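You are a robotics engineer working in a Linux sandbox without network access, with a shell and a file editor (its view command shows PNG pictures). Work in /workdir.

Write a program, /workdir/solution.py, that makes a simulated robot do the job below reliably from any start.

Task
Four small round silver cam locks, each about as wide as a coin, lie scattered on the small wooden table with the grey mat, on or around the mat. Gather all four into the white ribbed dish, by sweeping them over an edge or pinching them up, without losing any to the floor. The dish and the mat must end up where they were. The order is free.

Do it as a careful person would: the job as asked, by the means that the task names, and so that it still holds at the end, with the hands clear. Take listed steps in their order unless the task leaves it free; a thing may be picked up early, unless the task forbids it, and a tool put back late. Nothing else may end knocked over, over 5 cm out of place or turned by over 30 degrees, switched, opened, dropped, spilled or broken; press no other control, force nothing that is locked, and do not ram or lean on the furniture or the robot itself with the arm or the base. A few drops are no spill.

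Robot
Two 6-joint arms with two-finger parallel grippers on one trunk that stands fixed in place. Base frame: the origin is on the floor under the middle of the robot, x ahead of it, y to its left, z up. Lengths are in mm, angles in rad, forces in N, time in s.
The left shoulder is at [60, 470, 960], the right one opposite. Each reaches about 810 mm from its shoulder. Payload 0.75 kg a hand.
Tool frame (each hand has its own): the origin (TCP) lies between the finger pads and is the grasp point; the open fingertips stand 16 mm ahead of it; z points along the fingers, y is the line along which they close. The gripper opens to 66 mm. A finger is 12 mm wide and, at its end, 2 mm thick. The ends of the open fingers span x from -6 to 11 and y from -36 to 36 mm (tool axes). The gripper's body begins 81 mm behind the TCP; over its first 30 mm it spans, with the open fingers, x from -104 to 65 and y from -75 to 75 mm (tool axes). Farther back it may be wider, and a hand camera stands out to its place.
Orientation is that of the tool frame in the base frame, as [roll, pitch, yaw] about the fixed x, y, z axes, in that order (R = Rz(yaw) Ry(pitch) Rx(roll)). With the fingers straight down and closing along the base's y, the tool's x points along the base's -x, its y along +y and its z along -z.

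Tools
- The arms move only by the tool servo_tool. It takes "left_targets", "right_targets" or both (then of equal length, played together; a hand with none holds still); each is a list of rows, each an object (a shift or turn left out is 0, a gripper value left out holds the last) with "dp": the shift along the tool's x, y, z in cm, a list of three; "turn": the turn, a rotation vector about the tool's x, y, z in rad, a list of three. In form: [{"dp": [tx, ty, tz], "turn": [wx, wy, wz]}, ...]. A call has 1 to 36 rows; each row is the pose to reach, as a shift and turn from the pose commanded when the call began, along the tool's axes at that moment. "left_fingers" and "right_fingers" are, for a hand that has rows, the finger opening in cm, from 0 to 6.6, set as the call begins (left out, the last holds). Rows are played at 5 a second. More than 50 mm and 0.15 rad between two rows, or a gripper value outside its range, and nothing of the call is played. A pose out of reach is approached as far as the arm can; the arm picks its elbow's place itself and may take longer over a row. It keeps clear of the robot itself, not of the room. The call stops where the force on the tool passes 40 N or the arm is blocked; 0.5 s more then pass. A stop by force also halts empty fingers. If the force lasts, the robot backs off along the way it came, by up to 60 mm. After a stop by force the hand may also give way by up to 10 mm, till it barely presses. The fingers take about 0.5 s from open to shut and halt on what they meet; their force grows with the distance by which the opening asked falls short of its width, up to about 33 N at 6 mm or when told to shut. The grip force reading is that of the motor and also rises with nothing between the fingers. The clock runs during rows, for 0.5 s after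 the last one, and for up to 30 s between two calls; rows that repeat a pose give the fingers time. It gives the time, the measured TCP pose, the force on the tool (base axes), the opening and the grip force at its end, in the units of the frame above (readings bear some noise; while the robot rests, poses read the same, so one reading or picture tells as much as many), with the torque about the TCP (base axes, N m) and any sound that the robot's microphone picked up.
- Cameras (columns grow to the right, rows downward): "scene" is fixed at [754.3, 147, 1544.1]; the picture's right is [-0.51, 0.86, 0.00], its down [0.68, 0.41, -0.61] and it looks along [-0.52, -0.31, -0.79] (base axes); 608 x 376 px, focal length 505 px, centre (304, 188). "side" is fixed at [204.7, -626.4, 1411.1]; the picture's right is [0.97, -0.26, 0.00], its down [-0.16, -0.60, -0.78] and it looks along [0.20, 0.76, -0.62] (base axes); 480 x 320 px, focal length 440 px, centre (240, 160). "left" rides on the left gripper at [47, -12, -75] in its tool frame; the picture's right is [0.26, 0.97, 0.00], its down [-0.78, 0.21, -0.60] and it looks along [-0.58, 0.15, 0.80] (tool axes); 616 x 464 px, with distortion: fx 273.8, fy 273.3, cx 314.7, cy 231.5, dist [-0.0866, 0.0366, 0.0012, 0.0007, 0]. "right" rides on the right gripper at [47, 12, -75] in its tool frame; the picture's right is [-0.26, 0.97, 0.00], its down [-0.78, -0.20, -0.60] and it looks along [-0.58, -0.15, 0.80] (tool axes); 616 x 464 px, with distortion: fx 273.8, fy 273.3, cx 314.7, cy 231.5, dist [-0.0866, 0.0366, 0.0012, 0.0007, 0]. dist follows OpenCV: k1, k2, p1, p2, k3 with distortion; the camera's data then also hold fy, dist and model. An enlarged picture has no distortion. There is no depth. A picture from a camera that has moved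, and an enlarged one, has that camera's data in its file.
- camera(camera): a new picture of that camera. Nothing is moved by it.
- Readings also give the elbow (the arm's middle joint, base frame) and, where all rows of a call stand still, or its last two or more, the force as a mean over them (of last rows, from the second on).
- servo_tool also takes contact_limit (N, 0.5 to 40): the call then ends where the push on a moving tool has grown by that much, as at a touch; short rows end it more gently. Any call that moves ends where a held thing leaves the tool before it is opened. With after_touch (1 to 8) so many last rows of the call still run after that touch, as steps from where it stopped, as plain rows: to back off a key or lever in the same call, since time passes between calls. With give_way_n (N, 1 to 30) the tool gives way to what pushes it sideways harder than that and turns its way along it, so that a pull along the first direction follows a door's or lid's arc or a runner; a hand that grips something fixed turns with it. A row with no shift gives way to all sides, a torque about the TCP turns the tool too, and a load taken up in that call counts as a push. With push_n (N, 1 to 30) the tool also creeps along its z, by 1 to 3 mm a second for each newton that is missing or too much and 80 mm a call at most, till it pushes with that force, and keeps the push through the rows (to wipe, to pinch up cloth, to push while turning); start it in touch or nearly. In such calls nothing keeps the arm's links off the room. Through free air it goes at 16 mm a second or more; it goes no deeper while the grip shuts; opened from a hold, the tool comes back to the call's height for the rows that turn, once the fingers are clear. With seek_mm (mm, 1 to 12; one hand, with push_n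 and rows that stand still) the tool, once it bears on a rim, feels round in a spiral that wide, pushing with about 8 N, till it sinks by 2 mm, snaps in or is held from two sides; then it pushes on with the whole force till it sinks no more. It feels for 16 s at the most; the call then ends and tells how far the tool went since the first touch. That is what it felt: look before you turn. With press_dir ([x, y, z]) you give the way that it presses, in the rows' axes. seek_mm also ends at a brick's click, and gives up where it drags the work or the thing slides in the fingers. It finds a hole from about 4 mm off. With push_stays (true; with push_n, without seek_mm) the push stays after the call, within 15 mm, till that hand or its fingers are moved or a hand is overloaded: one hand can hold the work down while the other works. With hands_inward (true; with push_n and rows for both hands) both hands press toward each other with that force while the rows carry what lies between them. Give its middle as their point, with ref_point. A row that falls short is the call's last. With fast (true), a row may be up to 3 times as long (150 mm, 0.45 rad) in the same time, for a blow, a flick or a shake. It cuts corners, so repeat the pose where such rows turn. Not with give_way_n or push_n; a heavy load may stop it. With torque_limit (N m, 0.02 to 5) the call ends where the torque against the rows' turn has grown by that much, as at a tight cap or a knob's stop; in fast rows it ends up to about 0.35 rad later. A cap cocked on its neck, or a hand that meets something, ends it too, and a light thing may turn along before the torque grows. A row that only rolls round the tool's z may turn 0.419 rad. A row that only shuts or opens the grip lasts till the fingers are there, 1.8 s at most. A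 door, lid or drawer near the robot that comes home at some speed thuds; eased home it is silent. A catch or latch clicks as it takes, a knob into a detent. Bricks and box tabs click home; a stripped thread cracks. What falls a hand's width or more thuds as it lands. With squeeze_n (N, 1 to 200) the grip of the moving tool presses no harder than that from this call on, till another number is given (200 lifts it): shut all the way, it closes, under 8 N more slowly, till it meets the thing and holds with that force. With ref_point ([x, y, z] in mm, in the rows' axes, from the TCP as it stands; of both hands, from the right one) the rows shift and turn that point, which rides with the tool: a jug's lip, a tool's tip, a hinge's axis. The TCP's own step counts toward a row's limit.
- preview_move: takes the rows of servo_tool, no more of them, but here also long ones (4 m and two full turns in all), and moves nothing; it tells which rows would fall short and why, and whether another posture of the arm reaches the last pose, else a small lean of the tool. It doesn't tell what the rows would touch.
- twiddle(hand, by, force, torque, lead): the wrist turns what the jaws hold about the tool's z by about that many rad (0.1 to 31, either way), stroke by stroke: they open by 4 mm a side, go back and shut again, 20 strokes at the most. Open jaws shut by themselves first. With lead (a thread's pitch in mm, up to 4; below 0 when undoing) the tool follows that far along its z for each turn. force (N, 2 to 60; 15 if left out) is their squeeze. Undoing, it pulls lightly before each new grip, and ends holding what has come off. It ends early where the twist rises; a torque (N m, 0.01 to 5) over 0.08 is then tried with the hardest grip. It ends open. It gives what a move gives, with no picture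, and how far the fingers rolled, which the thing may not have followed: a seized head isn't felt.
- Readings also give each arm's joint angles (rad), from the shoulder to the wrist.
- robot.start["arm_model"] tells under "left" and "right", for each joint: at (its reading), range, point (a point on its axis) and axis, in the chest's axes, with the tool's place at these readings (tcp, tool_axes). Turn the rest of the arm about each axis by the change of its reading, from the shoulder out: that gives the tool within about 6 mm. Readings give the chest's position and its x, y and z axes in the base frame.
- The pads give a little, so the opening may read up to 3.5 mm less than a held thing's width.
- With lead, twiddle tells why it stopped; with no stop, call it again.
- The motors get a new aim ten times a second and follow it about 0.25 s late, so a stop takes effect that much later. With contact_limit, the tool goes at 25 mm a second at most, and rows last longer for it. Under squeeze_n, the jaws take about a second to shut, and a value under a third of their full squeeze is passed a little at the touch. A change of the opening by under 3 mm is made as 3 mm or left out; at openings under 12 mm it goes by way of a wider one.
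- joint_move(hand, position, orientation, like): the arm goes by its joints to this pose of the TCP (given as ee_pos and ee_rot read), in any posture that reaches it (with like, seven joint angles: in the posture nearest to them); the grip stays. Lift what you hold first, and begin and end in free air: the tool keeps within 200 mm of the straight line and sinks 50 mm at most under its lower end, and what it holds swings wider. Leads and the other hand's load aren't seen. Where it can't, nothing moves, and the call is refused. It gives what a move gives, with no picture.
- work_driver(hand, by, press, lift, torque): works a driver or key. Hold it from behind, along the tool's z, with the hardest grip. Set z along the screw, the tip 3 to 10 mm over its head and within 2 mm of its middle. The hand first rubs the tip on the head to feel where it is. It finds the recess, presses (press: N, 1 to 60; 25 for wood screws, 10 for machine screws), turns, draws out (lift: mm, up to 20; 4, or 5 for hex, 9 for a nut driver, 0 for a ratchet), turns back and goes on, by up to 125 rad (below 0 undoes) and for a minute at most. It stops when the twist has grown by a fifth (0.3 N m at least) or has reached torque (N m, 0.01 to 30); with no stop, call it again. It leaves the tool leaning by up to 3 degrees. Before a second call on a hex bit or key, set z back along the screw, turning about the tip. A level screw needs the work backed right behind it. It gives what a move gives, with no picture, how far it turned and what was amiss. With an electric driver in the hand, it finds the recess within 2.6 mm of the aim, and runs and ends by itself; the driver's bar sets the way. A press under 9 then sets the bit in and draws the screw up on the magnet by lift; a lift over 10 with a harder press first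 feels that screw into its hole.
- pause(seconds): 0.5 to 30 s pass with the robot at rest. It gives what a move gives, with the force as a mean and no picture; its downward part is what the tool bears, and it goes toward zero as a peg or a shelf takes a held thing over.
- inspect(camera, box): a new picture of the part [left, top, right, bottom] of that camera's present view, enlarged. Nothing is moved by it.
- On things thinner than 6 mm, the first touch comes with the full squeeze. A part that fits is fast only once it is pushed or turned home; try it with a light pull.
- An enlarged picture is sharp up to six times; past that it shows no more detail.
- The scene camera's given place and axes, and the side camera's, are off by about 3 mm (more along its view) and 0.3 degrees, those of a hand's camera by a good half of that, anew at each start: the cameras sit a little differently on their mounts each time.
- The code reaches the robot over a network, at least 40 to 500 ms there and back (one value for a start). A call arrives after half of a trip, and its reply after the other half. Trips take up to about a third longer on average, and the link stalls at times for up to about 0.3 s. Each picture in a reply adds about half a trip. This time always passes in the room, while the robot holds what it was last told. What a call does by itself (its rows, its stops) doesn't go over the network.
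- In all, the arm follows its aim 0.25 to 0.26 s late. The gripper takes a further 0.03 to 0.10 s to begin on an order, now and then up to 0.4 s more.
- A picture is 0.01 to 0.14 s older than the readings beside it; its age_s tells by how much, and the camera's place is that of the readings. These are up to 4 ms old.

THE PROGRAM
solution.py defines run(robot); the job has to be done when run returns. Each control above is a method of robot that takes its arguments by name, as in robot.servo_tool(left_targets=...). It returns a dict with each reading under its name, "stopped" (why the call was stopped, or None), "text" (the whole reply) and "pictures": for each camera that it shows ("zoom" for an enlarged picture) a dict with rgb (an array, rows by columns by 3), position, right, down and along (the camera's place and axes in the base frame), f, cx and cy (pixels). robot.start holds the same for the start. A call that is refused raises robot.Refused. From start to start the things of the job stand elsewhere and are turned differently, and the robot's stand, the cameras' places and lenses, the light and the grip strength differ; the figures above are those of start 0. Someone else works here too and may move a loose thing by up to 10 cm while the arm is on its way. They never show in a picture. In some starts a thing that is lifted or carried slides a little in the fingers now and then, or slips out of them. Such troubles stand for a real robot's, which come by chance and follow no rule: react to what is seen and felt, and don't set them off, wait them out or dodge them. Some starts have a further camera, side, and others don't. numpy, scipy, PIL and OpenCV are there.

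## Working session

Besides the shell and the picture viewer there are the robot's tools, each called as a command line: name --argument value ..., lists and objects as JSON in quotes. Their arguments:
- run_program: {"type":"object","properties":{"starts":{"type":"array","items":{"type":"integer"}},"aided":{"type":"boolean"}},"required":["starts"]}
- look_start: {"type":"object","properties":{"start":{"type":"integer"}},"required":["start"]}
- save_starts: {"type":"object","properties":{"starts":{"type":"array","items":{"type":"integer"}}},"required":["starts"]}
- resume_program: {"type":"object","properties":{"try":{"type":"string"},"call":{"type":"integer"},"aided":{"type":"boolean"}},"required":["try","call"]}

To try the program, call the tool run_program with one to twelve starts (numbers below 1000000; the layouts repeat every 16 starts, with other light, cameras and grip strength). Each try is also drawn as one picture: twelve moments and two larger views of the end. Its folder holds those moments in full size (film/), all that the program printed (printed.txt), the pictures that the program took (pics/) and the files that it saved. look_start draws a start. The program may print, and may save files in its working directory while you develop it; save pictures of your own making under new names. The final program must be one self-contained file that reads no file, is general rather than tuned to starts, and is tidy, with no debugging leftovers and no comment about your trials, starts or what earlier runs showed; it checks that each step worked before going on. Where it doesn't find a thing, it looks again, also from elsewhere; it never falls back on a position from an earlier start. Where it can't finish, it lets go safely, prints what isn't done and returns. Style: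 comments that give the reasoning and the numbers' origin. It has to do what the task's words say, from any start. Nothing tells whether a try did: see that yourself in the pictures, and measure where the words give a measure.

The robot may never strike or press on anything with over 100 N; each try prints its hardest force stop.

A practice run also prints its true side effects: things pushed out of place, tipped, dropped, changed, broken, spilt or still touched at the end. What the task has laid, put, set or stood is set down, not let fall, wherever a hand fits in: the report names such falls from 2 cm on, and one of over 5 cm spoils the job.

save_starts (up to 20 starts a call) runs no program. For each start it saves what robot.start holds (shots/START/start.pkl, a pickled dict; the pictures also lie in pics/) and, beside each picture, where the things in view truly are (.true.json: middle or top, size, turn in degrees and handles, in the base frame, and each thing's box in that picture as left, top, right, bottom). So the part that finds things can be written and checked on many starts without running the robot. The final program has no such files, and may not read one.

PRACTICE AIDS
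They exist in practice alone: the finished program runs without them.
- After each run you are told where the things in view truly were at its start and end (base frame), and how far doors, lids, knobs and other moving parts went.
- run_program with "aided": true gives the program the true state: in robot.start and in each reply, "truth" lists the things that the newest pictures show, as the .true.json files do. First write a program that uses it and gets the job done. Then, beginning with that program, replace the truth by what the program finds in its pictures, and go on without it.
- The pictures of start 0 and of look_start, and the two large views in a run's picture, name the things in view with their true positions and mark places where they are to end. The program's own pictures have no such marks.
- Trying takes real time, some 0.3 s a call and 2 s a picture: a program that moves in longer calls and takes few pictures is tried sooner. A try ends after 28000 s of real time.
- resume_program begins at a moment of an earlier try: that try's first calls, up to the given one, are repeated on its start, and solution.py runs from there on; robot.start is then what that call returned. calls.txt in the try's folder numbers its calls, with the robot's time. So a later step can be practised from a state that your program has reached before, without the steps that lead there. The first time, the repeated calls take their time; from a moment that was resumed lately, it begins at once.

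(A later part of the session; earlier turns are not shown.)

View /workdir/v/scene0.png

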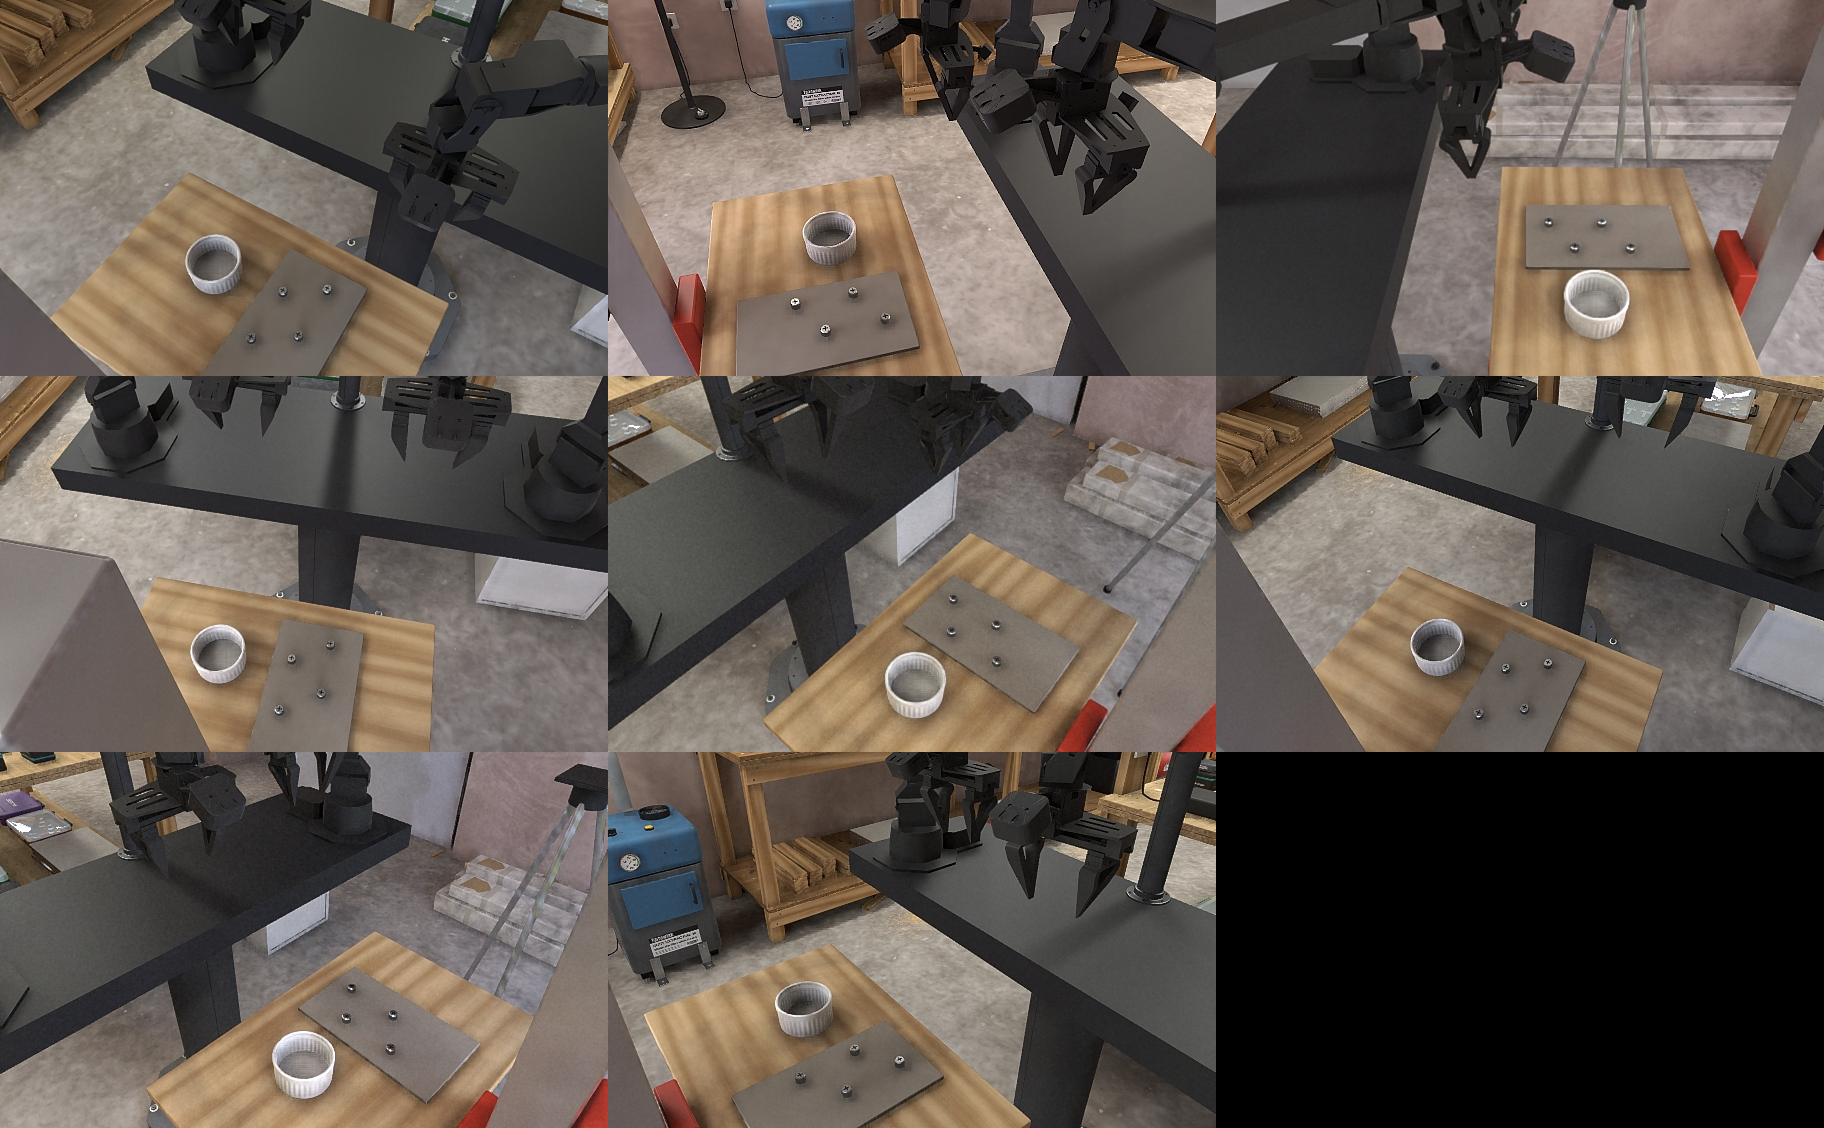

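View /workdir/v/scene1.png

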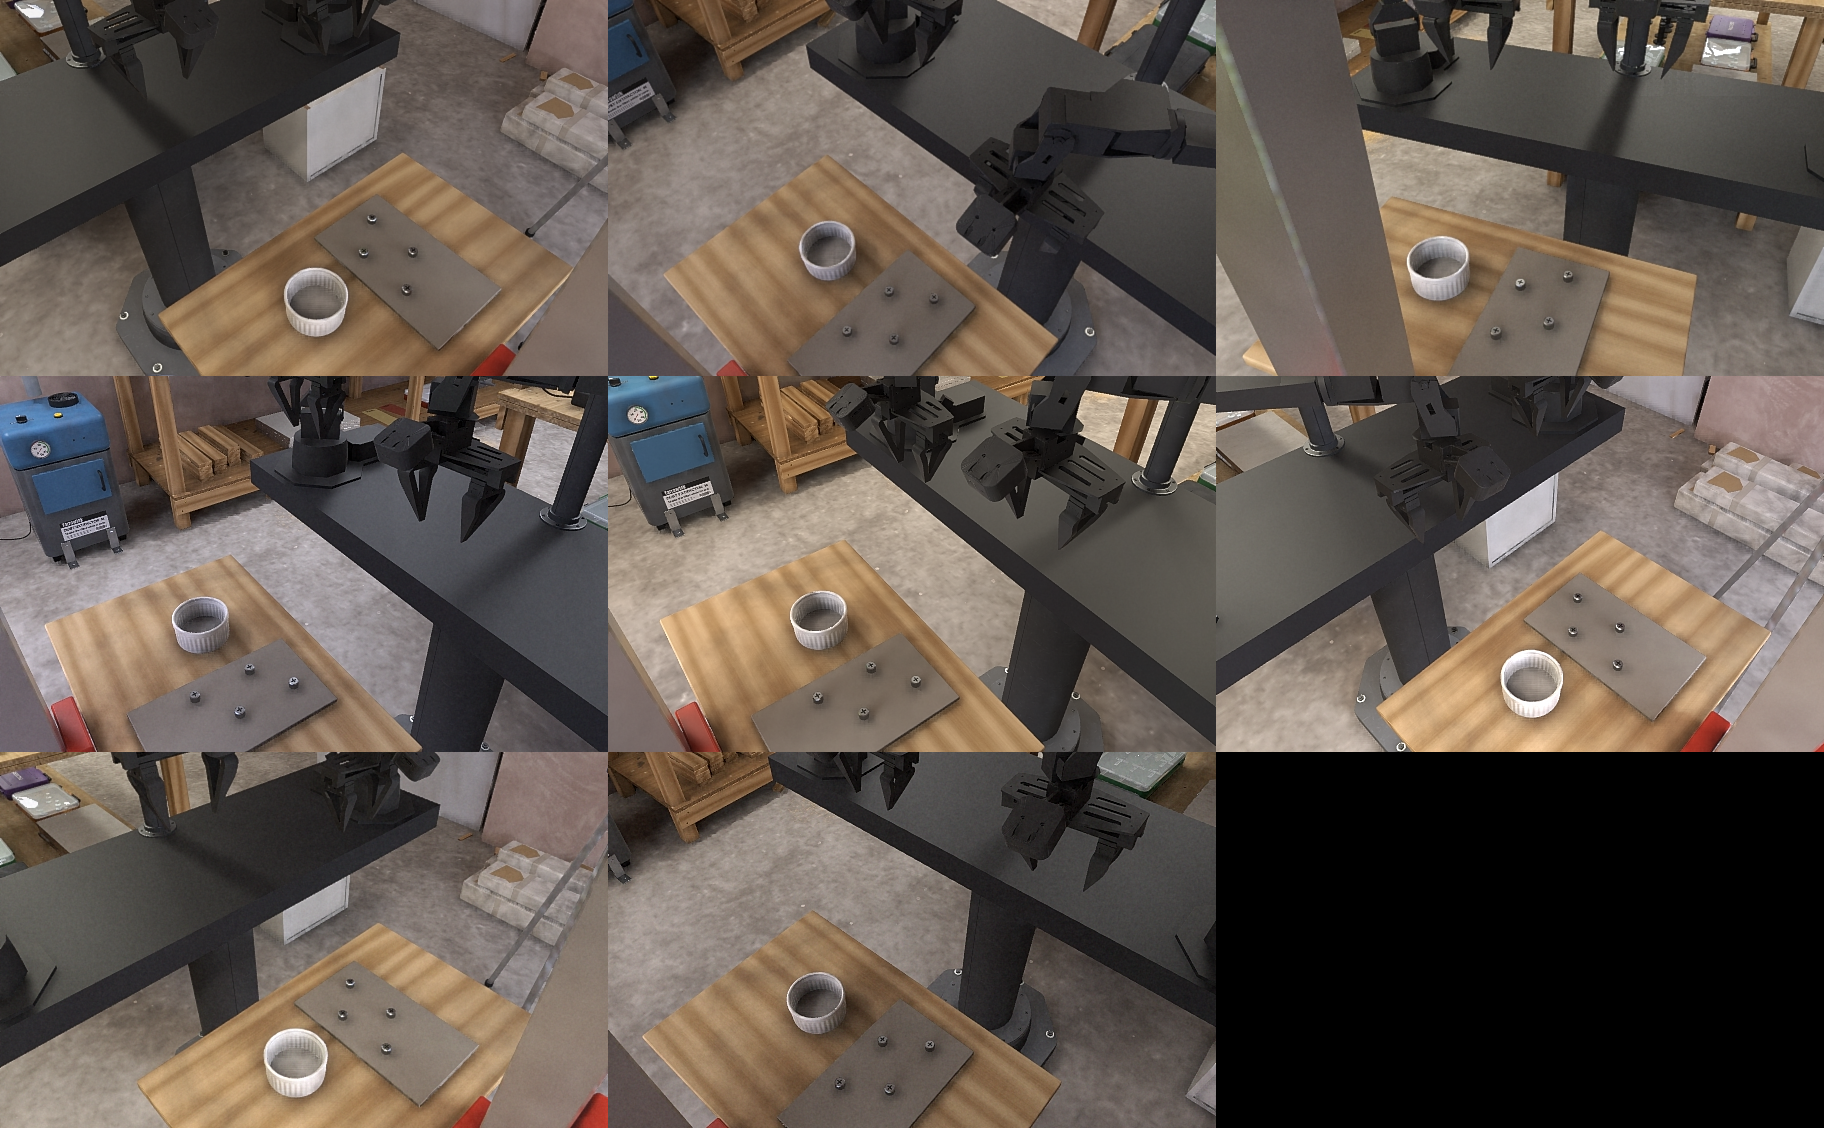

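```bash
cd /workdir; python3 -c "
import json,numpy as np
for s in range(16):
    t=json.load(open(f'shots/{s}/pics/000_scene.true.json'))['things']
    out=[]
    for o in sorted(t,key=lambda o:(o['name'],o['centre'][0])):
        if o['name'] in('cam lock','ramekin'):
            c=np.array(o['centre'][:2]); r=[np.linalg.norm(c-[60,y]) for y in (470,-470)]
            out.append('%s L%2d R%2d'%(o['name'][:3],*[np.degrees(np.arcsin(np.clip((x-595)/216,0,1))) for x in r]))
    print(s,' | '.join(out))
"
cat > solution.py <<'E'
import numpy as np, pickle, time
from scipy.spatial.transform import Rotation as Rot
LOG=[]
def pose(r,h): return np.array(r[h+'_ee_pos']), Rot.from_euler('xyz',r[h+'_ee_rot']).as_matrix()
def orient(az,tilt):
    d=np.array([np.cos(az),np.sin(az),0]); up=np.array([0,0,1.])
    z=np.sin(tilt)*d-np.cos(tilt)*up; y=np.cross(up,d); x=np.cross(y,z)
    return np.column_stack([x,y,z])
def run(robot):
    st=[robot.start]
    def log(tag,r):
        LOG.append((tag,r)); 
        if 'right_ee_pos' in r: st[0]=r
        return r
    def move(h,p,R,fing=None,**kw):
        p0,R0=pose(st[0],h)
        dp=R0.T@(np.array(p)-p0); w=Rot.from_matrix(R0.T@R).as_rotvec()
        n=int(max(1,np.ceil(np.linalg.norm(dp)/25),np.ceil(np.linalg.norm(w)/0.1)))
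        rows=[{'dp':list(dp*k/n/10),'turn':list(w*k/n)} for k in range(1,n+1)]
        a={h+'_targets':rows}
        if fing is not None: a[h+'_fingers']=fing
        t=time.time()
        r=log('move',robot.servo_tool(**a,**kw))
        p1,R1=pose(r,h)
        print('move',h,np.round(p,1),'err',np.round(p1-p,1),np.round(np.degrees(Rot.from_matrix(R1@R.T).as_rotvec()),1),r['stopped'],r[h+'_force'],list(r['pictures']),r[h+'_joint angles'],round(time.time()-t,1))
        return r
    def zoom(cam,P,half):
        c=robot.start['pictures'][cam]; d=np.array(P)-c['position']
        u=c['cx']+c['f']*d@c['right']/(d@c['along']); v=c['cy']+c['f']*d@c['down']/(d@c['along'])
        H,W=c['rgb'].shape[:2]
        box=[int(max(0,u-half)),int(max(0,v-half*.75)),int(min(W,u+half)),int(min(H,v+half*.75))]
        t=time.time()
        r=log('zoom',robot.inspect(camera=cam,box=box))
        z=r['pictures']['zoom']; print('zoom',cam,box,{k:(v if k!='rgb' else v.shape) for k,v in z.items()},round(time.time()-t,1))
        return r
    T=robot.start['truth']; print(T)
    T=T if isinstance(T,list) else T['things']
    locks=sorted([o['centre'] for o in T if o['name']=='cam lock'])
    dish=[o['centre'] for o in T if o['name']=='ramekin'][0]
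    r=zoom('scene',locks[2],50); print(r['text'])
    zoom('scene',dish,50)
    zoom('side',locks[2],60)
    h='right'; S=np.array([60,-470.])
    L=np.array(locks[1]); az=np.arctan2(L[1]-S[1],L[0]-S[0])
    R=orient(az,np.radians(25))
    r=move(h,L+[0,0,130],R,fing=4.0); print(r['text'])
    r=move(h,L+[0,0,130],R)
    r=move(h,L+[0,0,130],R)
    zoom('scene',L+[0,0,150],100); zoom('side',L+[0,0,150],100)
    r=log('cam',robot.camera(camera=h)); print(r['text'])
    r=move(h,L+[0,0,70],R)
    r=move(h,L+[0,0,70],R)
    r=move(h,L+[0,0,40],R)
    r=move(h,L+[0,0,40],R)
    r=log('zoom',robot.inspect(camera=h,box=[200,100,430,300])); print({k:(v if k!='rgb' else v.shape) for k,v in r['pictures']['zoom'].items()})
    zoom('scene',L+[0,0,40],60); zoom('side',L+[0,0,40],60)
    r=move(h,L+[0,0,130],R,fing=0)
    r=move(h,L+[0,0,130],R,fing=2.5)
    pickle.dump(LOG,open('log.pkl','wb'))
E
```

```text
0 cam L 1 R 0 | cam L20 R 0 | cam L16 R12 | cam L37 R 9 | ram L59 R 0
1 cam L 1 R10 | cam L20 R 6 | cam L18 R27 | cam L39 R24 | ram L57 R 0
2 cam L 0 R 0 | cam L18 R 0 | cam L14 R11 | cam L35 R 8 | ram L55 R 0
3 cam L 0 R20 | cam L11 R15 | cam L10 R38 | cam L29 R33 | ram L42 R 0
4 cam L 2 R 0 | cam L22 R 0 | cam L18 R14 | cam L40 R11 | ram L62 R 0
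5 cam L 0 R59 | cam L 3 R49 | cam L 6 R90 | cam L24 R90 | ram L29 R24
6 cam L 0 R12 | cam L14 R 6 | cam L12 R28 | cam L33 R24 | ram L48 R 0
7 cam L 1 R17 | cam L20 R12 | cam L19 R35 | cam L40 R32 | ram L57 R 0
8 cam L 0 R58 | cam L 4 R47 | cam L 6 R90 | cam L24 R90 | ram L30 R24
9 cam L 0 R 0 | cam L20 R 0 | cam L16 R10 | cam L37 R 7 | ram L59 R 0
10 cam L 0 R13 | cam L15 R 7 | cam L13 R29 | cam L34 R26 | ram L49 R 0
11 cam L 3 R 8 | cam L23 R 3 | cam L20 R25 | cam L42 R22 | ram L62 R 0
12 cam L 0 R23 | cam L 8 R17 | cam L 8 R41 | cam L27 R36 | ram L39 R 0
13 cam L 0 R24 | cam L 8 R17 | cam L 7 R42 | cam L26 R36 | ram L38 R 0
14 cam L 3 R 0 | cam L22 R 0 | cam L19 R15 | cam L40 R12 | ram L63 R 0
15 cam L 0 R61 | cam L 3 R50 | cam L 5 R90 | cam L23 R90 | ram L28 R25
```

run_program --starts '[13]' --aided true

```text
start 13: the program ran to its end; ended at 11 s after 18 calls; force stops 0; side effects: none; picture: runs/002_start13/film.png
truly, at the start (base frame, mm): cam lock middle [590.0, 24.0, 794.0], turned -90.0 degrees; ramekin middle [520.0, -96.0, 803.0], turned 0.0 degrees; cam lock middle [550.0, 84.0, 794.0], turned -90.0 degrees; cam lock middle [500.0, 24.0, 794.0], turned -90.0 degrees; cam lock middle [460.0, 84.0, 794.0], turned -90.0 degrees; heatproof iron mat middle [550.0, 64.0, 784.0], turned -90.0 degrees; lift platform middle [579.0, -6.0, 760.0], slid to -0.0 (shut 0.0, open 500.0)
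truly, at the end (base frame, mm): cam lock middle [590.0, 24.0, 794.0], turned -90.0 degrees; ramekin middle [520.0, -96.0, 803.0], turned 0.0 degrees; cam lock middle [550.0, 84.0, 794.0], turned -90.0 degrees; cam lock middle [500.0, 24.0, 794.0], turned -90.0 degrees; cam lock middle [460.0, 84.0, 794.0], turned -90.0 degrees; heatproof iron mat middle [550.0, 64.0, 784.0], turned -90.0 degrees; lift platform middle [579.0, -6.0, 760.0], slid to -0.0 (shut 0.0, open 500.0); cabinet lift crank middle [880.0, -117.0, 832.0], turned to -0.0 degrees (shut 0.0, open 360.0)
truly, parts that move: lift platform slides from 0 (shut) to 500 (open) mm: -0 at the start, -0 to -0 on the way, -0 at the end; cabinet lift crank turns from 0 (shut) to 360 (open) degrees: -0 at the start, -0 to -0 on the way, -0 at the end
3.9, -25.5, -4.9] [] [0.843, 0.967, 0.0, 0.525, 0.002, 1.213, -0.002] 1.0
move right [500.  24. 924.] err [  0.6   0.6 -13.4] [-0.7  0.8  0.1] None [18.8, 22.7, 4.9] [] [0.843, 0.976, 0.0, 0.546, 0.002, 1.203, -0.003] 0.9
zoom scene [263, 116, 463, 266] {'position': array([ 770.7, -374.4, 1456.2]), 'right': array([0.7155, 0.6986, 0.    ]), 'down': array([ 0.5091, -0.5214, -0.6848]), 'along': array([-0.4784,  0.49  , -0.7287]), 'f': 1238.8, 'cx': 156.1, 'cy': 180.5, 'age_s': 0.085, 'rgb': (376, 608, 3)} 0.8
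zoom side [85, 139, 285, 289] {'position': array([ 454.1,  161.2, 1668.8]), 'right': array([-0.9369,  0.3495,  0.    ]), 'down': array([ 0.3362,  0.9014, -0.2729]), 'along': array([-0.0954, -0.2557, -0.962 ]), 'f': 937.8, 'cx': 357.3, 'cy': 44.8, 'age_s': 0.072, 'rgb': (320, 480, 3)} 0.5
taken
move right [500.  24. 864.] err [-0.8 -2.5 -9.9] [-0.6  0.6  0.1] None [24.6, 27.2, -2.6] [] [0.84, 0.97, 0.0, 0.749, 0.003, 1.004, -0.007] 1.2
move right [500.  24. 864.] err [-0.1 -2.6 -6.4] [-0.7  0.5  0.2] None [-2.0, -2.5, -8.4] [] [0.84, 0.967, 0.0, 0.744, 0.002, 1.009, -0.007] 1.3
move right [500.  24. 834.] err [ 4.9  3.  20.1] [ 1.5 -1.1 -0.4] None [16.1, 17.5, 0.9] [] [0.841, 0.967, 0.0, 0.77, 0.002, 0.937, 0.003] 0.9
move right [500.  24. 834.] err [ 1.8  0.7 10.4] [ 0.9 -0.8 -0.1] None [8.9, 9.8, 2.9] [] [0.841, 0.967, 0.0, 0.796, 0.0, 0.922, 0.0] 0.8
{'position': array([441.2, -23.3, 892.1]), 'right': array([-0.5683,  0.8152,  0.1122]), 'down': array([0.4413, 0.1867, 0.8777]), 'along': array([ 0.6945,  0.5483, -0.4659]), 'f': 613.5, 'cx': 307.6, 'cy': 305.3, 'age_s': 0.018, 'rgb': (462, 616, 3)}
zoom scene [297, 194, 417, 284] {'position': array([ 770.7, -374.4, 1456.2]), 'right': array([0.7155, 0.6986, 0.    ]), 'down': array([ 0.5091, -0.5214, -0.6848]), 'along': array([-0.4784,  0.49  , -0.7287]), 'f': 2064.6, 'cx': 82.6, 'cy': -25.1, 'age_s': 0.078, 'rgb': (376, 608, 3)} 0.5
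zoom side [132, 178, 252, 268] {'position': array([ 454.1,  161.2, 1668.8]), 'right': array([-0.9369,  0.3495,  0.    ]), 'down': array([ 0.3362,  0.9014, -0.2729]), 'along': array([-0.0954, -0.2557, -0.962 ]), 'f': 1563.0, 'cx': 410.7, 'cy': -64.0, 'age_s': 0.121, 'rgb': (320, 480, 3)} 0.5
move right [500.  24. 924.] err [ -4.9  -3.9 -29.9] [-1.8  1.6  0.1] None [-2.2, -3.2, -9.1] [] [0.845, 0.951, 0.0, 0.644, -0.002, 1.154, 0.0] 1.4
move right [500.  24. 924.] err [ 1.5  3.7 27.2] [ 1.5 -1.3  0.1] None [-19.7, -22.0, -5.7] [] [0.845, 0.937, 0.0, 0.501, 0.0, 1.232, 0.002] 1.0
```

```bash
cd /workdir; ls runs/002_start13 runs/002_start13/*/; cat runs/002_start13/printed.txt | cut -c1-400 | head -60; cat runs/002_start13/calls.txt | cut -c1-200
```

```text
runs/002_start13:
calls.txt
film
film.png
log.pkl
pics
printed.txt
solution.py

runs/002_start13/film/:
00_0s.png
01_0s.png
02_6s.png
03_6s.png
04_6s.png
05_6s.png
06_11s.png
07_11s.png
08_11s.png
09_11s.png
10_11s.png
11_11s.png

runs/002_start13/pics/:
000_left.json
000_left.png
000_right.json
000_right.png
000_scene.json
000_scene.png
000_side.json
000_side.png
001_zoom.json
001_zoom.png
002_zoom.json
002_zoom.png
003_zoom.json
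003_zoom.png
007_zoom.json
007_zoom.png
008_zoom.json
008_zoom.png
009_right.json
009_right.png
015_zoom.json
015_zoom.png
016_zoom.json
016_zoom.png
017_zoom.json
017_zoom.png
[{'name': 'cam lock', 'centre': [590.0, 24.0, 794.0], 'size': [15.0, 15.0, 12.0], 'yaw': -90.0, 'tilt': 0, 'foot_top_z': [788.0, 800.0]}, {'name': 'ramekin', 'centre': [520.0, -96.0, 803.0], 'size': [90.0, 88.0, 46.0], 'yaw': 0.0, 'tilt': 0, 'foot_top_z': [780.0, 826.0]}, {'name': 'cam lock', 'centre': [550.0, 84.0, 794.0], 'size': [15.0, 15.0, 12.0], 'yaw': -90.0, 'tilt': 0, 'foot_top_z': [788.0,
zoom scene [352, 212, 452, 287] {'position': array([ 770.7, -374.4, 1456.2]), 'right': array([0.7155, 0.6986, 0.    ]), 'down': array([ 0.5091, -0.5214, -0.6848]), 'along': array([-0.4784,  0.49  , -0.7287]), 'f': 2477.5, 'cx': -187.3, 'cy': -120.3, 'age_s': 0.096, 'rgb': (376, 608, 3)} 0.9
5.01 times; it has an f, cx and cy of its own
zoom scene [264, 268, 364, 343] {'position': array([ 770.7, -374.4, 1456.2]), 'right': array([0.7155, 0.6986, 0.    ]), 'down': array([ 0.5091, -0.5214, -0.6848]), 'along': array([-0.4784,  0.49  , -0.7287]), 'f': 2477.5, 'cx': 253.9, 'cy': -401.1, 'age_s': 0.063, 'rgb': (376, 608, 3)} 0.7
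zoom side [119, 218, 239, 308] {'position': array([ 454.1,  161.2, 1668.8]), 'right': array([-0.9369,  0.3495,  0.    ]), 'down': array([ 0.3362,  0.9014, -0.2729]), 'along': array([-0.0954, -0.2557, -0.962 ]), 'f': 1563.0, 'cx': 456.9, 'cy': -206.2, 'age_s': 0.126, 'rgb': (320, 480, 3)} 0.5
move right [500.  24. 924.] err [-3.  -1.   2.4] [-0.2  0.1 -0.2] None [-21.9, -23.6, -3.8] [] [0.846, 0.927, 0.0, 0.595, -0.003, 1.189, 0.005] 3.1
clock: 2.9
left_ee_pos: [324.9, 141.5, 1060.2]
left_ee_rot: [3.133, -0.007, 3.14]
left_force: [-4.6, 5.4, -4.7]
left_ft_torque: [-0.28, -0.12, 0.01]
left_width: 66.1
left_grip_force: 0.0
left_joint angles: [0.892, 0.225, 0.0, 1.276, 0.0, 1.653, 0.89]
left_elbow: [139.0, 373.0, 1239.0]
right_ee_pos: [497.0, 23.0, 926.4]
right_ee_rot: [-3.14, 0.433, -2.301]
right_force: [-21.9, -23.6, -3.8]
right_ft_torque: [-0.21, 0.12, -0.01]
right_width: 40.0
right_grip_force: 0.1
right_joint angles: [0.846, 0.927, 0.0, 0.595, -0.003, 1.189, 0.005]
right_elbow: [242.9, -264.0, 1093.1]
right joints allow a turn about the tool's z of: [2.967, -2.967]
chest position: [-0.1, -0.0, 960.0]
chest axes: [[1.0, 0.0, 0.0], [0.0, 1.0, 0.0], [0.0, 0.0, 1.0]]
move right [500.  24. 924.] err [1.5 2.4 0.5] [ 0.1 -0.1  0.1] None [-23.9, -25.5, -4.9] [] [0.843, 0.967, 0.0, 0.525, 0.002, 1.213, -0.002] 1.0
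move right [500.  24. 924.] err [  0.6   0.6 -13.4] [-0.7  0.8  0.1] None [18.8, 22.7, 4.9] [] [0.843, 0.976, 0.0, 0.546, 0.002, 1.203, -0.003] 0.9
zoom scene [263, 116, 463, 266] {'position': array([ 770.7, -374.4, 1456.2]), 'right': array([0.7155, 0.6986, 0.    ]), 'down': array([ 0.5091, -0.5214, -0.6848]), 'along': array([-0.4784,  0.49  , -0.7287]), 'f': 1238.8, 'cx': 156.1, 'cy': 180.5, 'age_s': 0.085, 'rgb': (376, 608, 3)} 0.8
zoom side [85, 139, 285, 289] {'position': array([ 454.1,  161.2, 1668.8]), 'right': array([-0.9369,  0.3495,  0.    ]), 'down': array([ 0.3362,  0.9014, -0.2729]), 'along': array([-0.0954, -0.2557, -0.962 ]), 'f': 937.8, 'cx': 357.3, 'cy': 44.8, 'age_s': 0.072, 'rgb': (320, 480, 3)} 0.5
taken
move right [500.  24. 864.] err [-0.8 -2.5 -9.9] [-0.6  0.6  0.1] None [24.6, 27.2, -2.6] [] [0.84, 0.97, 0.0, 0.749, 0.003, 1.004, -0.007] 1.2
move right [500.  24. 864.] err [-0.1 -2.6 -6.4] [-0.7  0.5  0.2] None [-2.0, -2.5, -8.4] [] [0.84, 0.967, 0.0, 0.744, 0.002, 1.009, -0.007] 1.3
move right [500.  24. 834.] err [ 4.9  3.  20.1] [ 1.5 -1.1 -0.4] None [16.1, 17.5, 0.9] [] [0.841, 0.967, 0.0, 0.77, 0.002, 0.937, 0.003] 0.9
move right [500.  24. 834.] err [ 1.8  0.7 10.4] [ 0.9 -0.8 -0.1] None [8.9, 9.8, 2.9] [] [0.841, 0.967, 0.0, 0.796, 0.0, 0.922, 0.0] 0.8
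{'position': array([441.2, -23.3, 892.1]), 'right': array([-0.5683,  0.8152,  0.1122]), 'down': array([0.4413, 0.1867, 0.8777]), 'along': array([ 0.6945,  0.5483, -0.4659]), 'f': 613.5, 'cx': 307.6, 'cy': 305.3, 'age_s': 0.018, 'rgb': (462, 616, 3)}
zoom scene [297, 194, 417, 284] {'position': array([ 770.7, -374.4, 1456.2]), 'right': array([0.7155, 0.6986, 0.    ]), 'down': array([ 0.5091, -0.5214, -0.6848]), 'along': array([-0.4784,  0.49  , -0.7287]), 'f': 2064.6, 'cx': 82.6, 'cy': -25.1, 'age_s': 0.078, 'rgb': (376, 608, 3)} 0.5
zoom side [132, 178, 252, 268] {'position': array([ 454.1,  161.2, 1668.8]), 'right': array([-0.9369,  0.3495,  0.    ]), 'down': array([ 0.3362,  0.9014, -0.2729]), 'along': array([-0.0954, -0.2557, -0.962 ]), 'f': 1563.0, 'cx': 410.7, 'cy': -64.0, 'age_s': 0.121, 'rgb': (320, 480, 3)} 0.5
move right [500.  24. 924.] err [ -4.9  -3.9 -29.9] [-1.8  1.6  0.1] None [-2.2, -3.2, -9.1] [] [0.845, 0.951, 0.0, 0.644, -0.002, 1.154, 0.0] 1.4
move right [500.  24. 924.] err [ 1.5  3.7 27.2] [ 1.5 -1.3  0.1] None [-19.7, -22.0, -5.7] [] [0.845, 0.937, 0.0, 0.501, 0.0, 1.232, 0.002] 1.0
1 0.1 s inspect
2 0.2 s inspect
3 0.3 s inspect
4 2.9 s servo_tool
5 3.7 s servo_tool
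6 4.5 s servo_tool
7 4.5 s inspect
8 4.7 s inspect
9 4.7 s camera
10 5.8 s servo_tool
11 6.6 s servo_tool
12 7.5 s servo_tool
13 8.3 s servo_tool
14 8.4 s inspect
15 8.5 s inspect
16 8.6 s inspect
17 10.0 s servo_tool
18 11.0 s servo_tool
```

View /workdir/runs/002_start13/film.png

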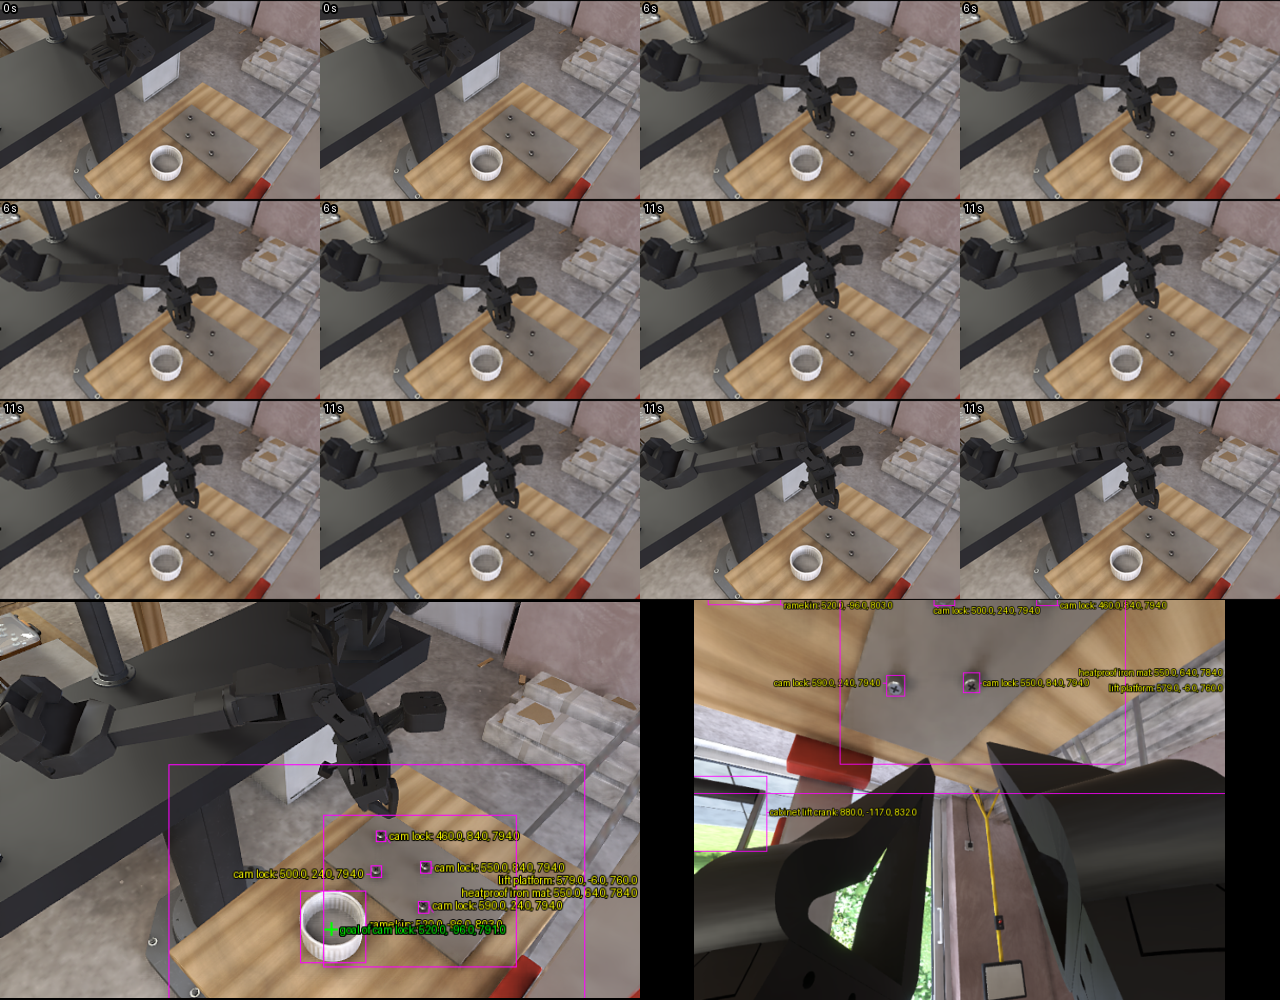

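```bash
cd /workdir; cat > mont.py <<'E'
import sys,cv2,numpy as np
def mont(ims,cols,out,scale=1.0):
    H=max(i.shape[0] for i in ims); W=max(i.shape[1] for i in ims)
    ims=[cv2.copyMakeBorder(i,0,H-i.shape[0],0,W-i.shape[1],cv2.BORDER_CONSTANT) for i in ims]
    while len(ims)%cols: ims.append(ims[0]*0)
    m=np.vstack([np.hstack(ims[i:i+cols]) for i in range(0,len(ims),cols)])
    if scale!=1: m=cv2.resize(m,None,fx=scale,fy=scale,interpolation=cv2.INTER_AREA if scale<1 else cv2.INTER_CUBIC)
    cv2.imwrite(out,m)
if __name__=='__main__':
    out,cols,scale=sys.argv[1],int(sys.argv[2]),float(sys.argv[3])
    ims=[]
    for f in sys.argv[4:]:
        i=cv2.imread(f); cv2.putText(i,f.split('/')[-1][:-4],(3,14),0,0.5,(0,255,255),1); ims.append(i)
    mont(ims,cols,out,scale)
E
python3 mont.py v/a.png 3 1 runs/002_start13/pics/0{01,02,03,07,08,09,15,16,17}_*.png
```

```text
(no output)
```

View /workdir/v/a.png

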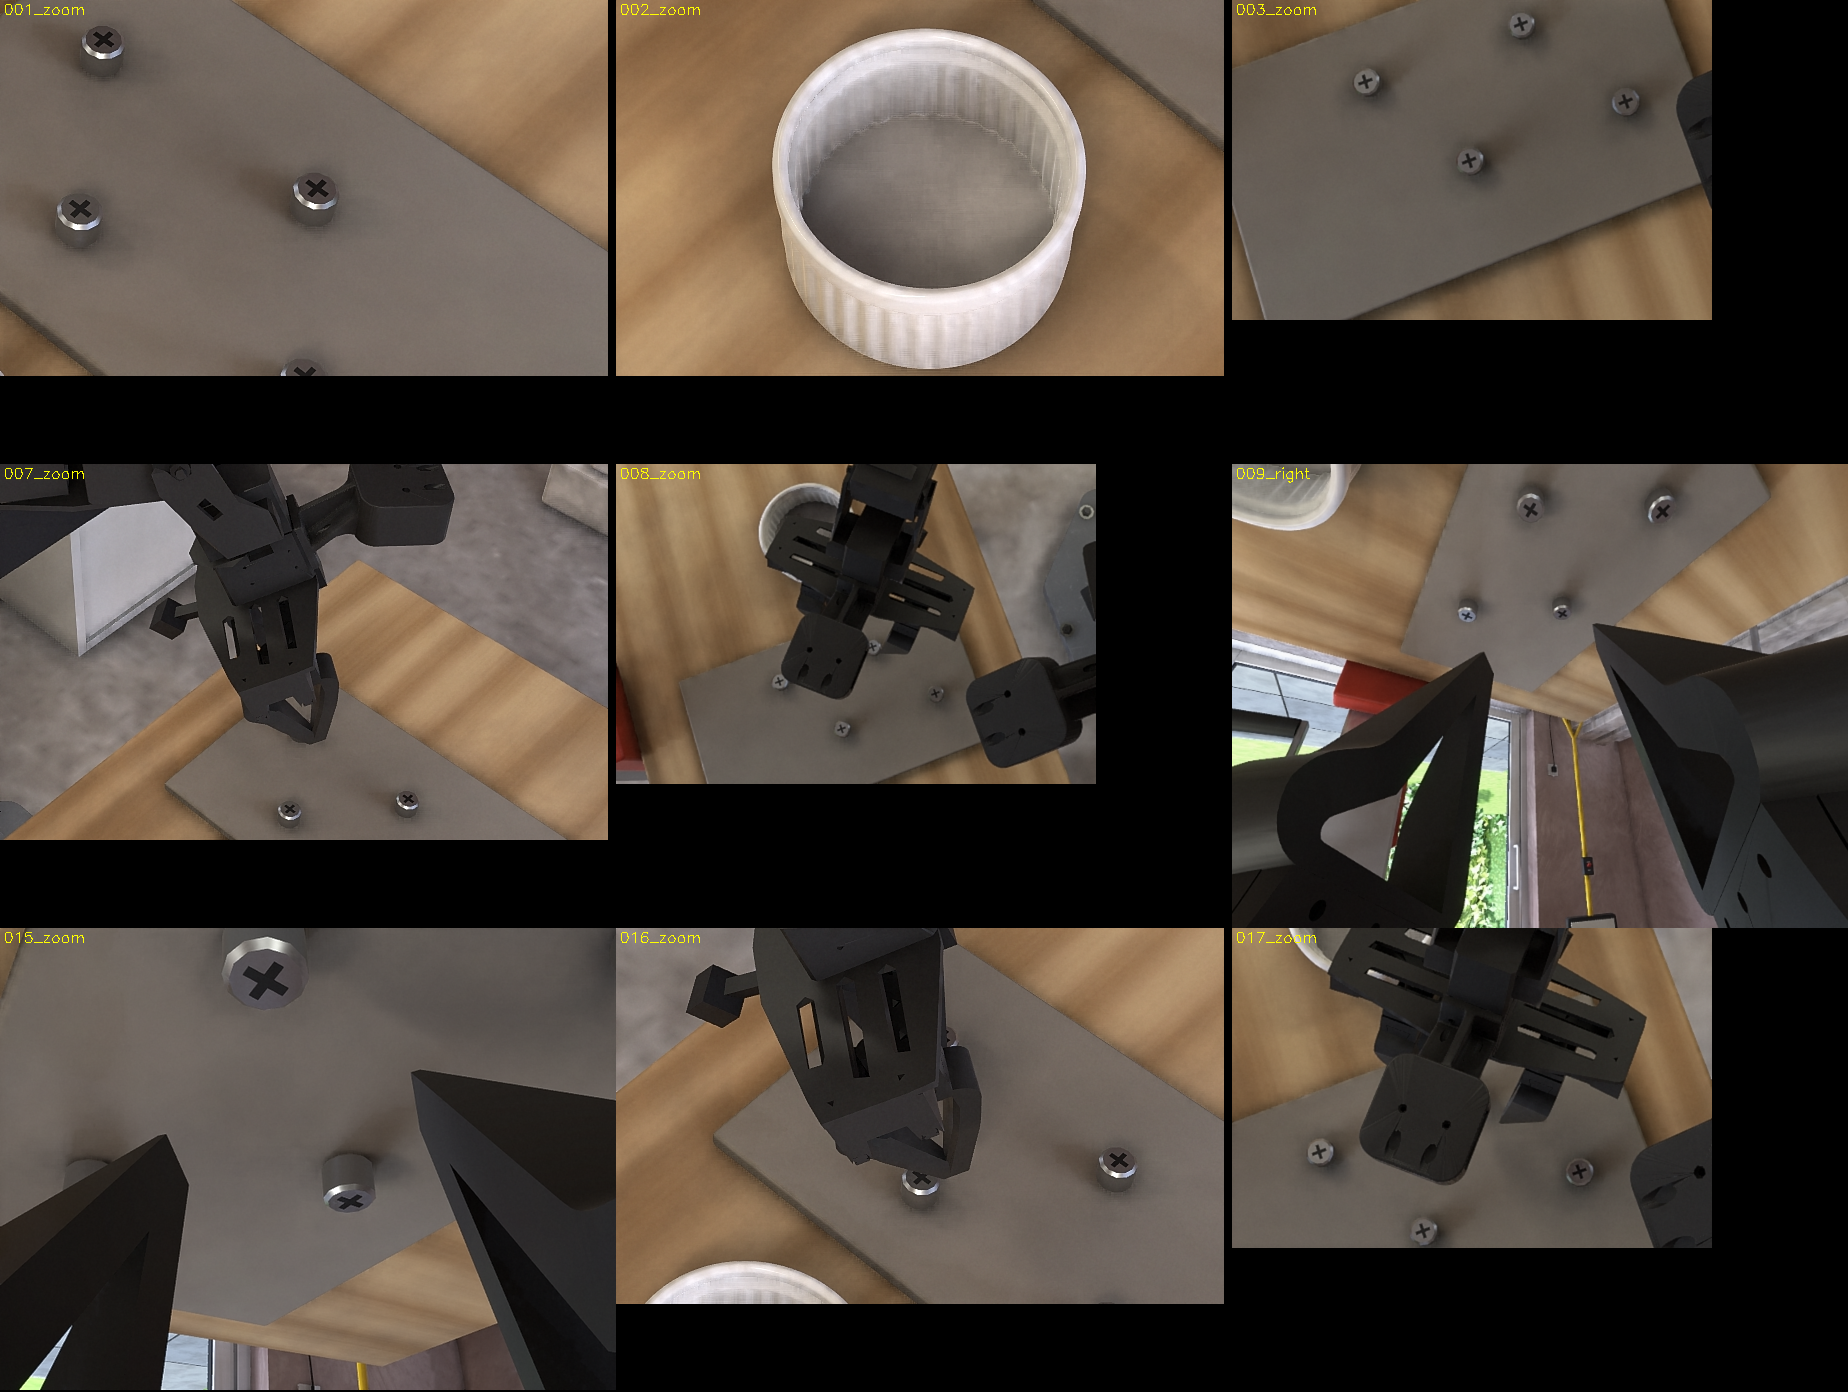

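```bash
cd /workdir; cat > solution.py <<'E'
import numpy as np, pickle, time
from scipy.spatial.transform import Rotation as Rot
LOG=[]
def pose(r,h): return np.array(r[h+'_ee_pos']), Rot.from_euler('xyz',r[h+'_ee_rot']).as_matrix()
def orient(az,tilt):
    d=np.array([np.cos(az),np.sin(az),0]); up=np.array([0,0,1.])
    z=np.sin(tilt)*d-np.cos(tilt)*up; y=np.cross(up,d); x=np.cross(y,z)
    return np.column_stack([x,y,z])
def run(robot):
    cmd={h:pose(robot.start,h) for h in('left','right')}
    LOG.append(('start',None,None,robot.start))
    def move(tag,h,p,R,fing=None,step=25,hold=0,**kw):
        p0,R0=cmd[h]
        dp=R0.T@(np.array(p)-p0); w=Rot.from_matrix(R0.T@R).as_rotvec()
        n=int(max(1,np.ceil(np.linalg.norm(dp)/step),np.ceil(np.linalg.norm(w)/0.1)))
        rows=[{'dp':list(dp*k/n/10),'turn':list(w*k/n)} for k in range(1,n+1)]
        rows+=rows[-1:]*hold
        a={h+'_targets':rows}
        if fing is not None: a[h+'_fingers']=fing
        r=robot.servo_tool(**a,**kw)
        cmd[h]=(np.array(p,float),R)
        LOG.append((tag,h,cmd[h],r))
        if r['stopped']: print(tag,r['text'])
        return r
    h='right'; S=np.array([60,-470.,0]); az=0.7
    d=np.array([np.cos(az),np.sin(az),0]); t=np.array([-d[1],d[0],0]); up=np.array([0,0,1.])
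    for rad,tilt in((560,15),(640,30)):
        R=orient(az,np.radians(tilt)); P=S+rad*d+up*905
        move('go',h,P+40*up,R,fing=4)
        move('go',h,P,R)
        r=robot.pause(seconds=3); LOG.append(('pause',h,cmd[h],r))
        for k in [-1]*3+[1]*9+[-1]*9:
            P=P+6*k*up; move('z%+d'%k,h,P,R)
        P=P+18*up
        for k in [-1]*4+[1]*5:
            P=P+4*k*d; move('r%+d'%k,h,P,R)
        for k in [-1]*6+[1]*7:
            P=P+4*k*t; move('t%+d'%k,h,P,R)
        for step in (5,12,25,45):
            move('up%d'%step,h,P+60*up,R,step=step); move('dn%d'%step,h,P,R,step=step)
    pickle.dump(LOG,open('log.pkl','wb'))
E
cat > kin.py <<'E'
import numpy as np
from scipy.spatial.transform import Rotation as Rot
J=[0,1,3,4,5,6]
def pose(r,h): return np.array(r[h+'_ee_pos']), Rot.from_euler('xyz',r[h+'_ee_rot']).as_matrix()
class Kin:
    def __init__(s,start,h):
        m=start['arm_model'][h]; s.at=np.array(m['at'])[J]; s.pt=np.array(m['point'])[J]; s.ax=np.array(m['axis'])[J]
        s.ax/=np.linalg.norm(s.ax,axis=1)[:,None]
        s.tcp=np.array(m['tcp']); s.R=Rot.from_matrix(np.array(m['tool_axes']).T).as_matrix(); s.c=np.array([0,0,960.])
    def fk(s,q):
        p,R=s.tcp.copy(),s.R.copy()
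        for j in range(5,-1,-1):
            M=Rot.from_rotvec(s.ax[j]*(q[j]-s.at[j])).as_matrix(); p=s.pt[j]+M@(p-s.pt[j]); R=M@R
        return p+s.c,R
    def jac(s,q):
        p,R=s.fk(q); Jm=np.zeros((6,6))
        for j in range(6):
            q2=q.copy(); q2[j]+=1e-5; p2,R2=s.fk(q2); Jm[:3,j]=(p2-p)/1e-5; Jm[3:,j]=Rot.from_matrix(R2@R.T).as_rotvec()/1e-5
        return Jm
    def ik(s,p,R,q):
        q=np.array(q,float)
        for _ in range(30):
            p1,R1=s.fk(q); e=np.r_[p-p1,Rot.from_matrix(R@R1.T).as_rotvec()]
            dq=np.linalg.solve(s.jac(q),e); q+=dq*min(1,.2/max(1e-9,abs(dq).max()))
            if abs(dq).max()<1e-6: break
        return q
E
```

```text
(no output)
```

run_program --starts '[13]'

```text
start 13: the program ran to its end; ended at 108 s after 108 calls; force stops 0; side effects: none; picture: runs/003_start13/film.png
truly, at the start (base frame, mm): cam lock middle [590.0, 24.0, 794.0], turned -90.0 degrees; ramekin middle [520.0, -96.0, 803.0], turned 0.0 degrees; cam lock middle [550.0, 84.0, 794.0], turned -90.0 degrees; cam lock middle [500.0, 24.0, 794.0], turned -90.0 degrees; cam lock middle [460.0, 84.0, 794.0], turned -90.0 degrees; heatproof iron mat middle [550.0, 64.0, 784.0], turned -90.0 degrees; lift platform middle [579.0, -6.0, 760.0], slid to -0.0 (shut 0.0, open 500.0)
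truly, at the end (base frame, mm): cam lock middle [590.0, 24.0, 794.0], turned -90.0 degrees; ramekin middle [520.0, -96.0, 803.0], turned 0.0 degrees; cam lock middle [550.0, 84.0, 794.0], turned -90.0 degrees; cam lock middle [500.0, 24.0, 794.0], turned -90.0 degrees; cam lock middle [460.0, 84.0, 794.0], turned -90.0 degrees; lift platform middle [579.0, -6.0, 760.0], slid to -0.0 (shut 0.0, open 500.0); heatproof iron mat middle [550.0, 64.0, 784.0], turned -90.0 degrees; cabinet lift crank middle [880.0, -117.0, 832.0], turned to -0.0 degrees (shut 0.0, open 360.0); cabinet lift middle [623.0, -6.0, 700.0], turned -90.0 degrees
truly, parts that move: lift platform slides from 0 (shut) to 500 (open) mm: -0 at the start, -0 to -0 on the way, -0 at the end; cabinet lift crank turns from 0 (shut) to 360 (open) degrees: -0 at the start, -0 to -0 on the way, -0 at the end
```

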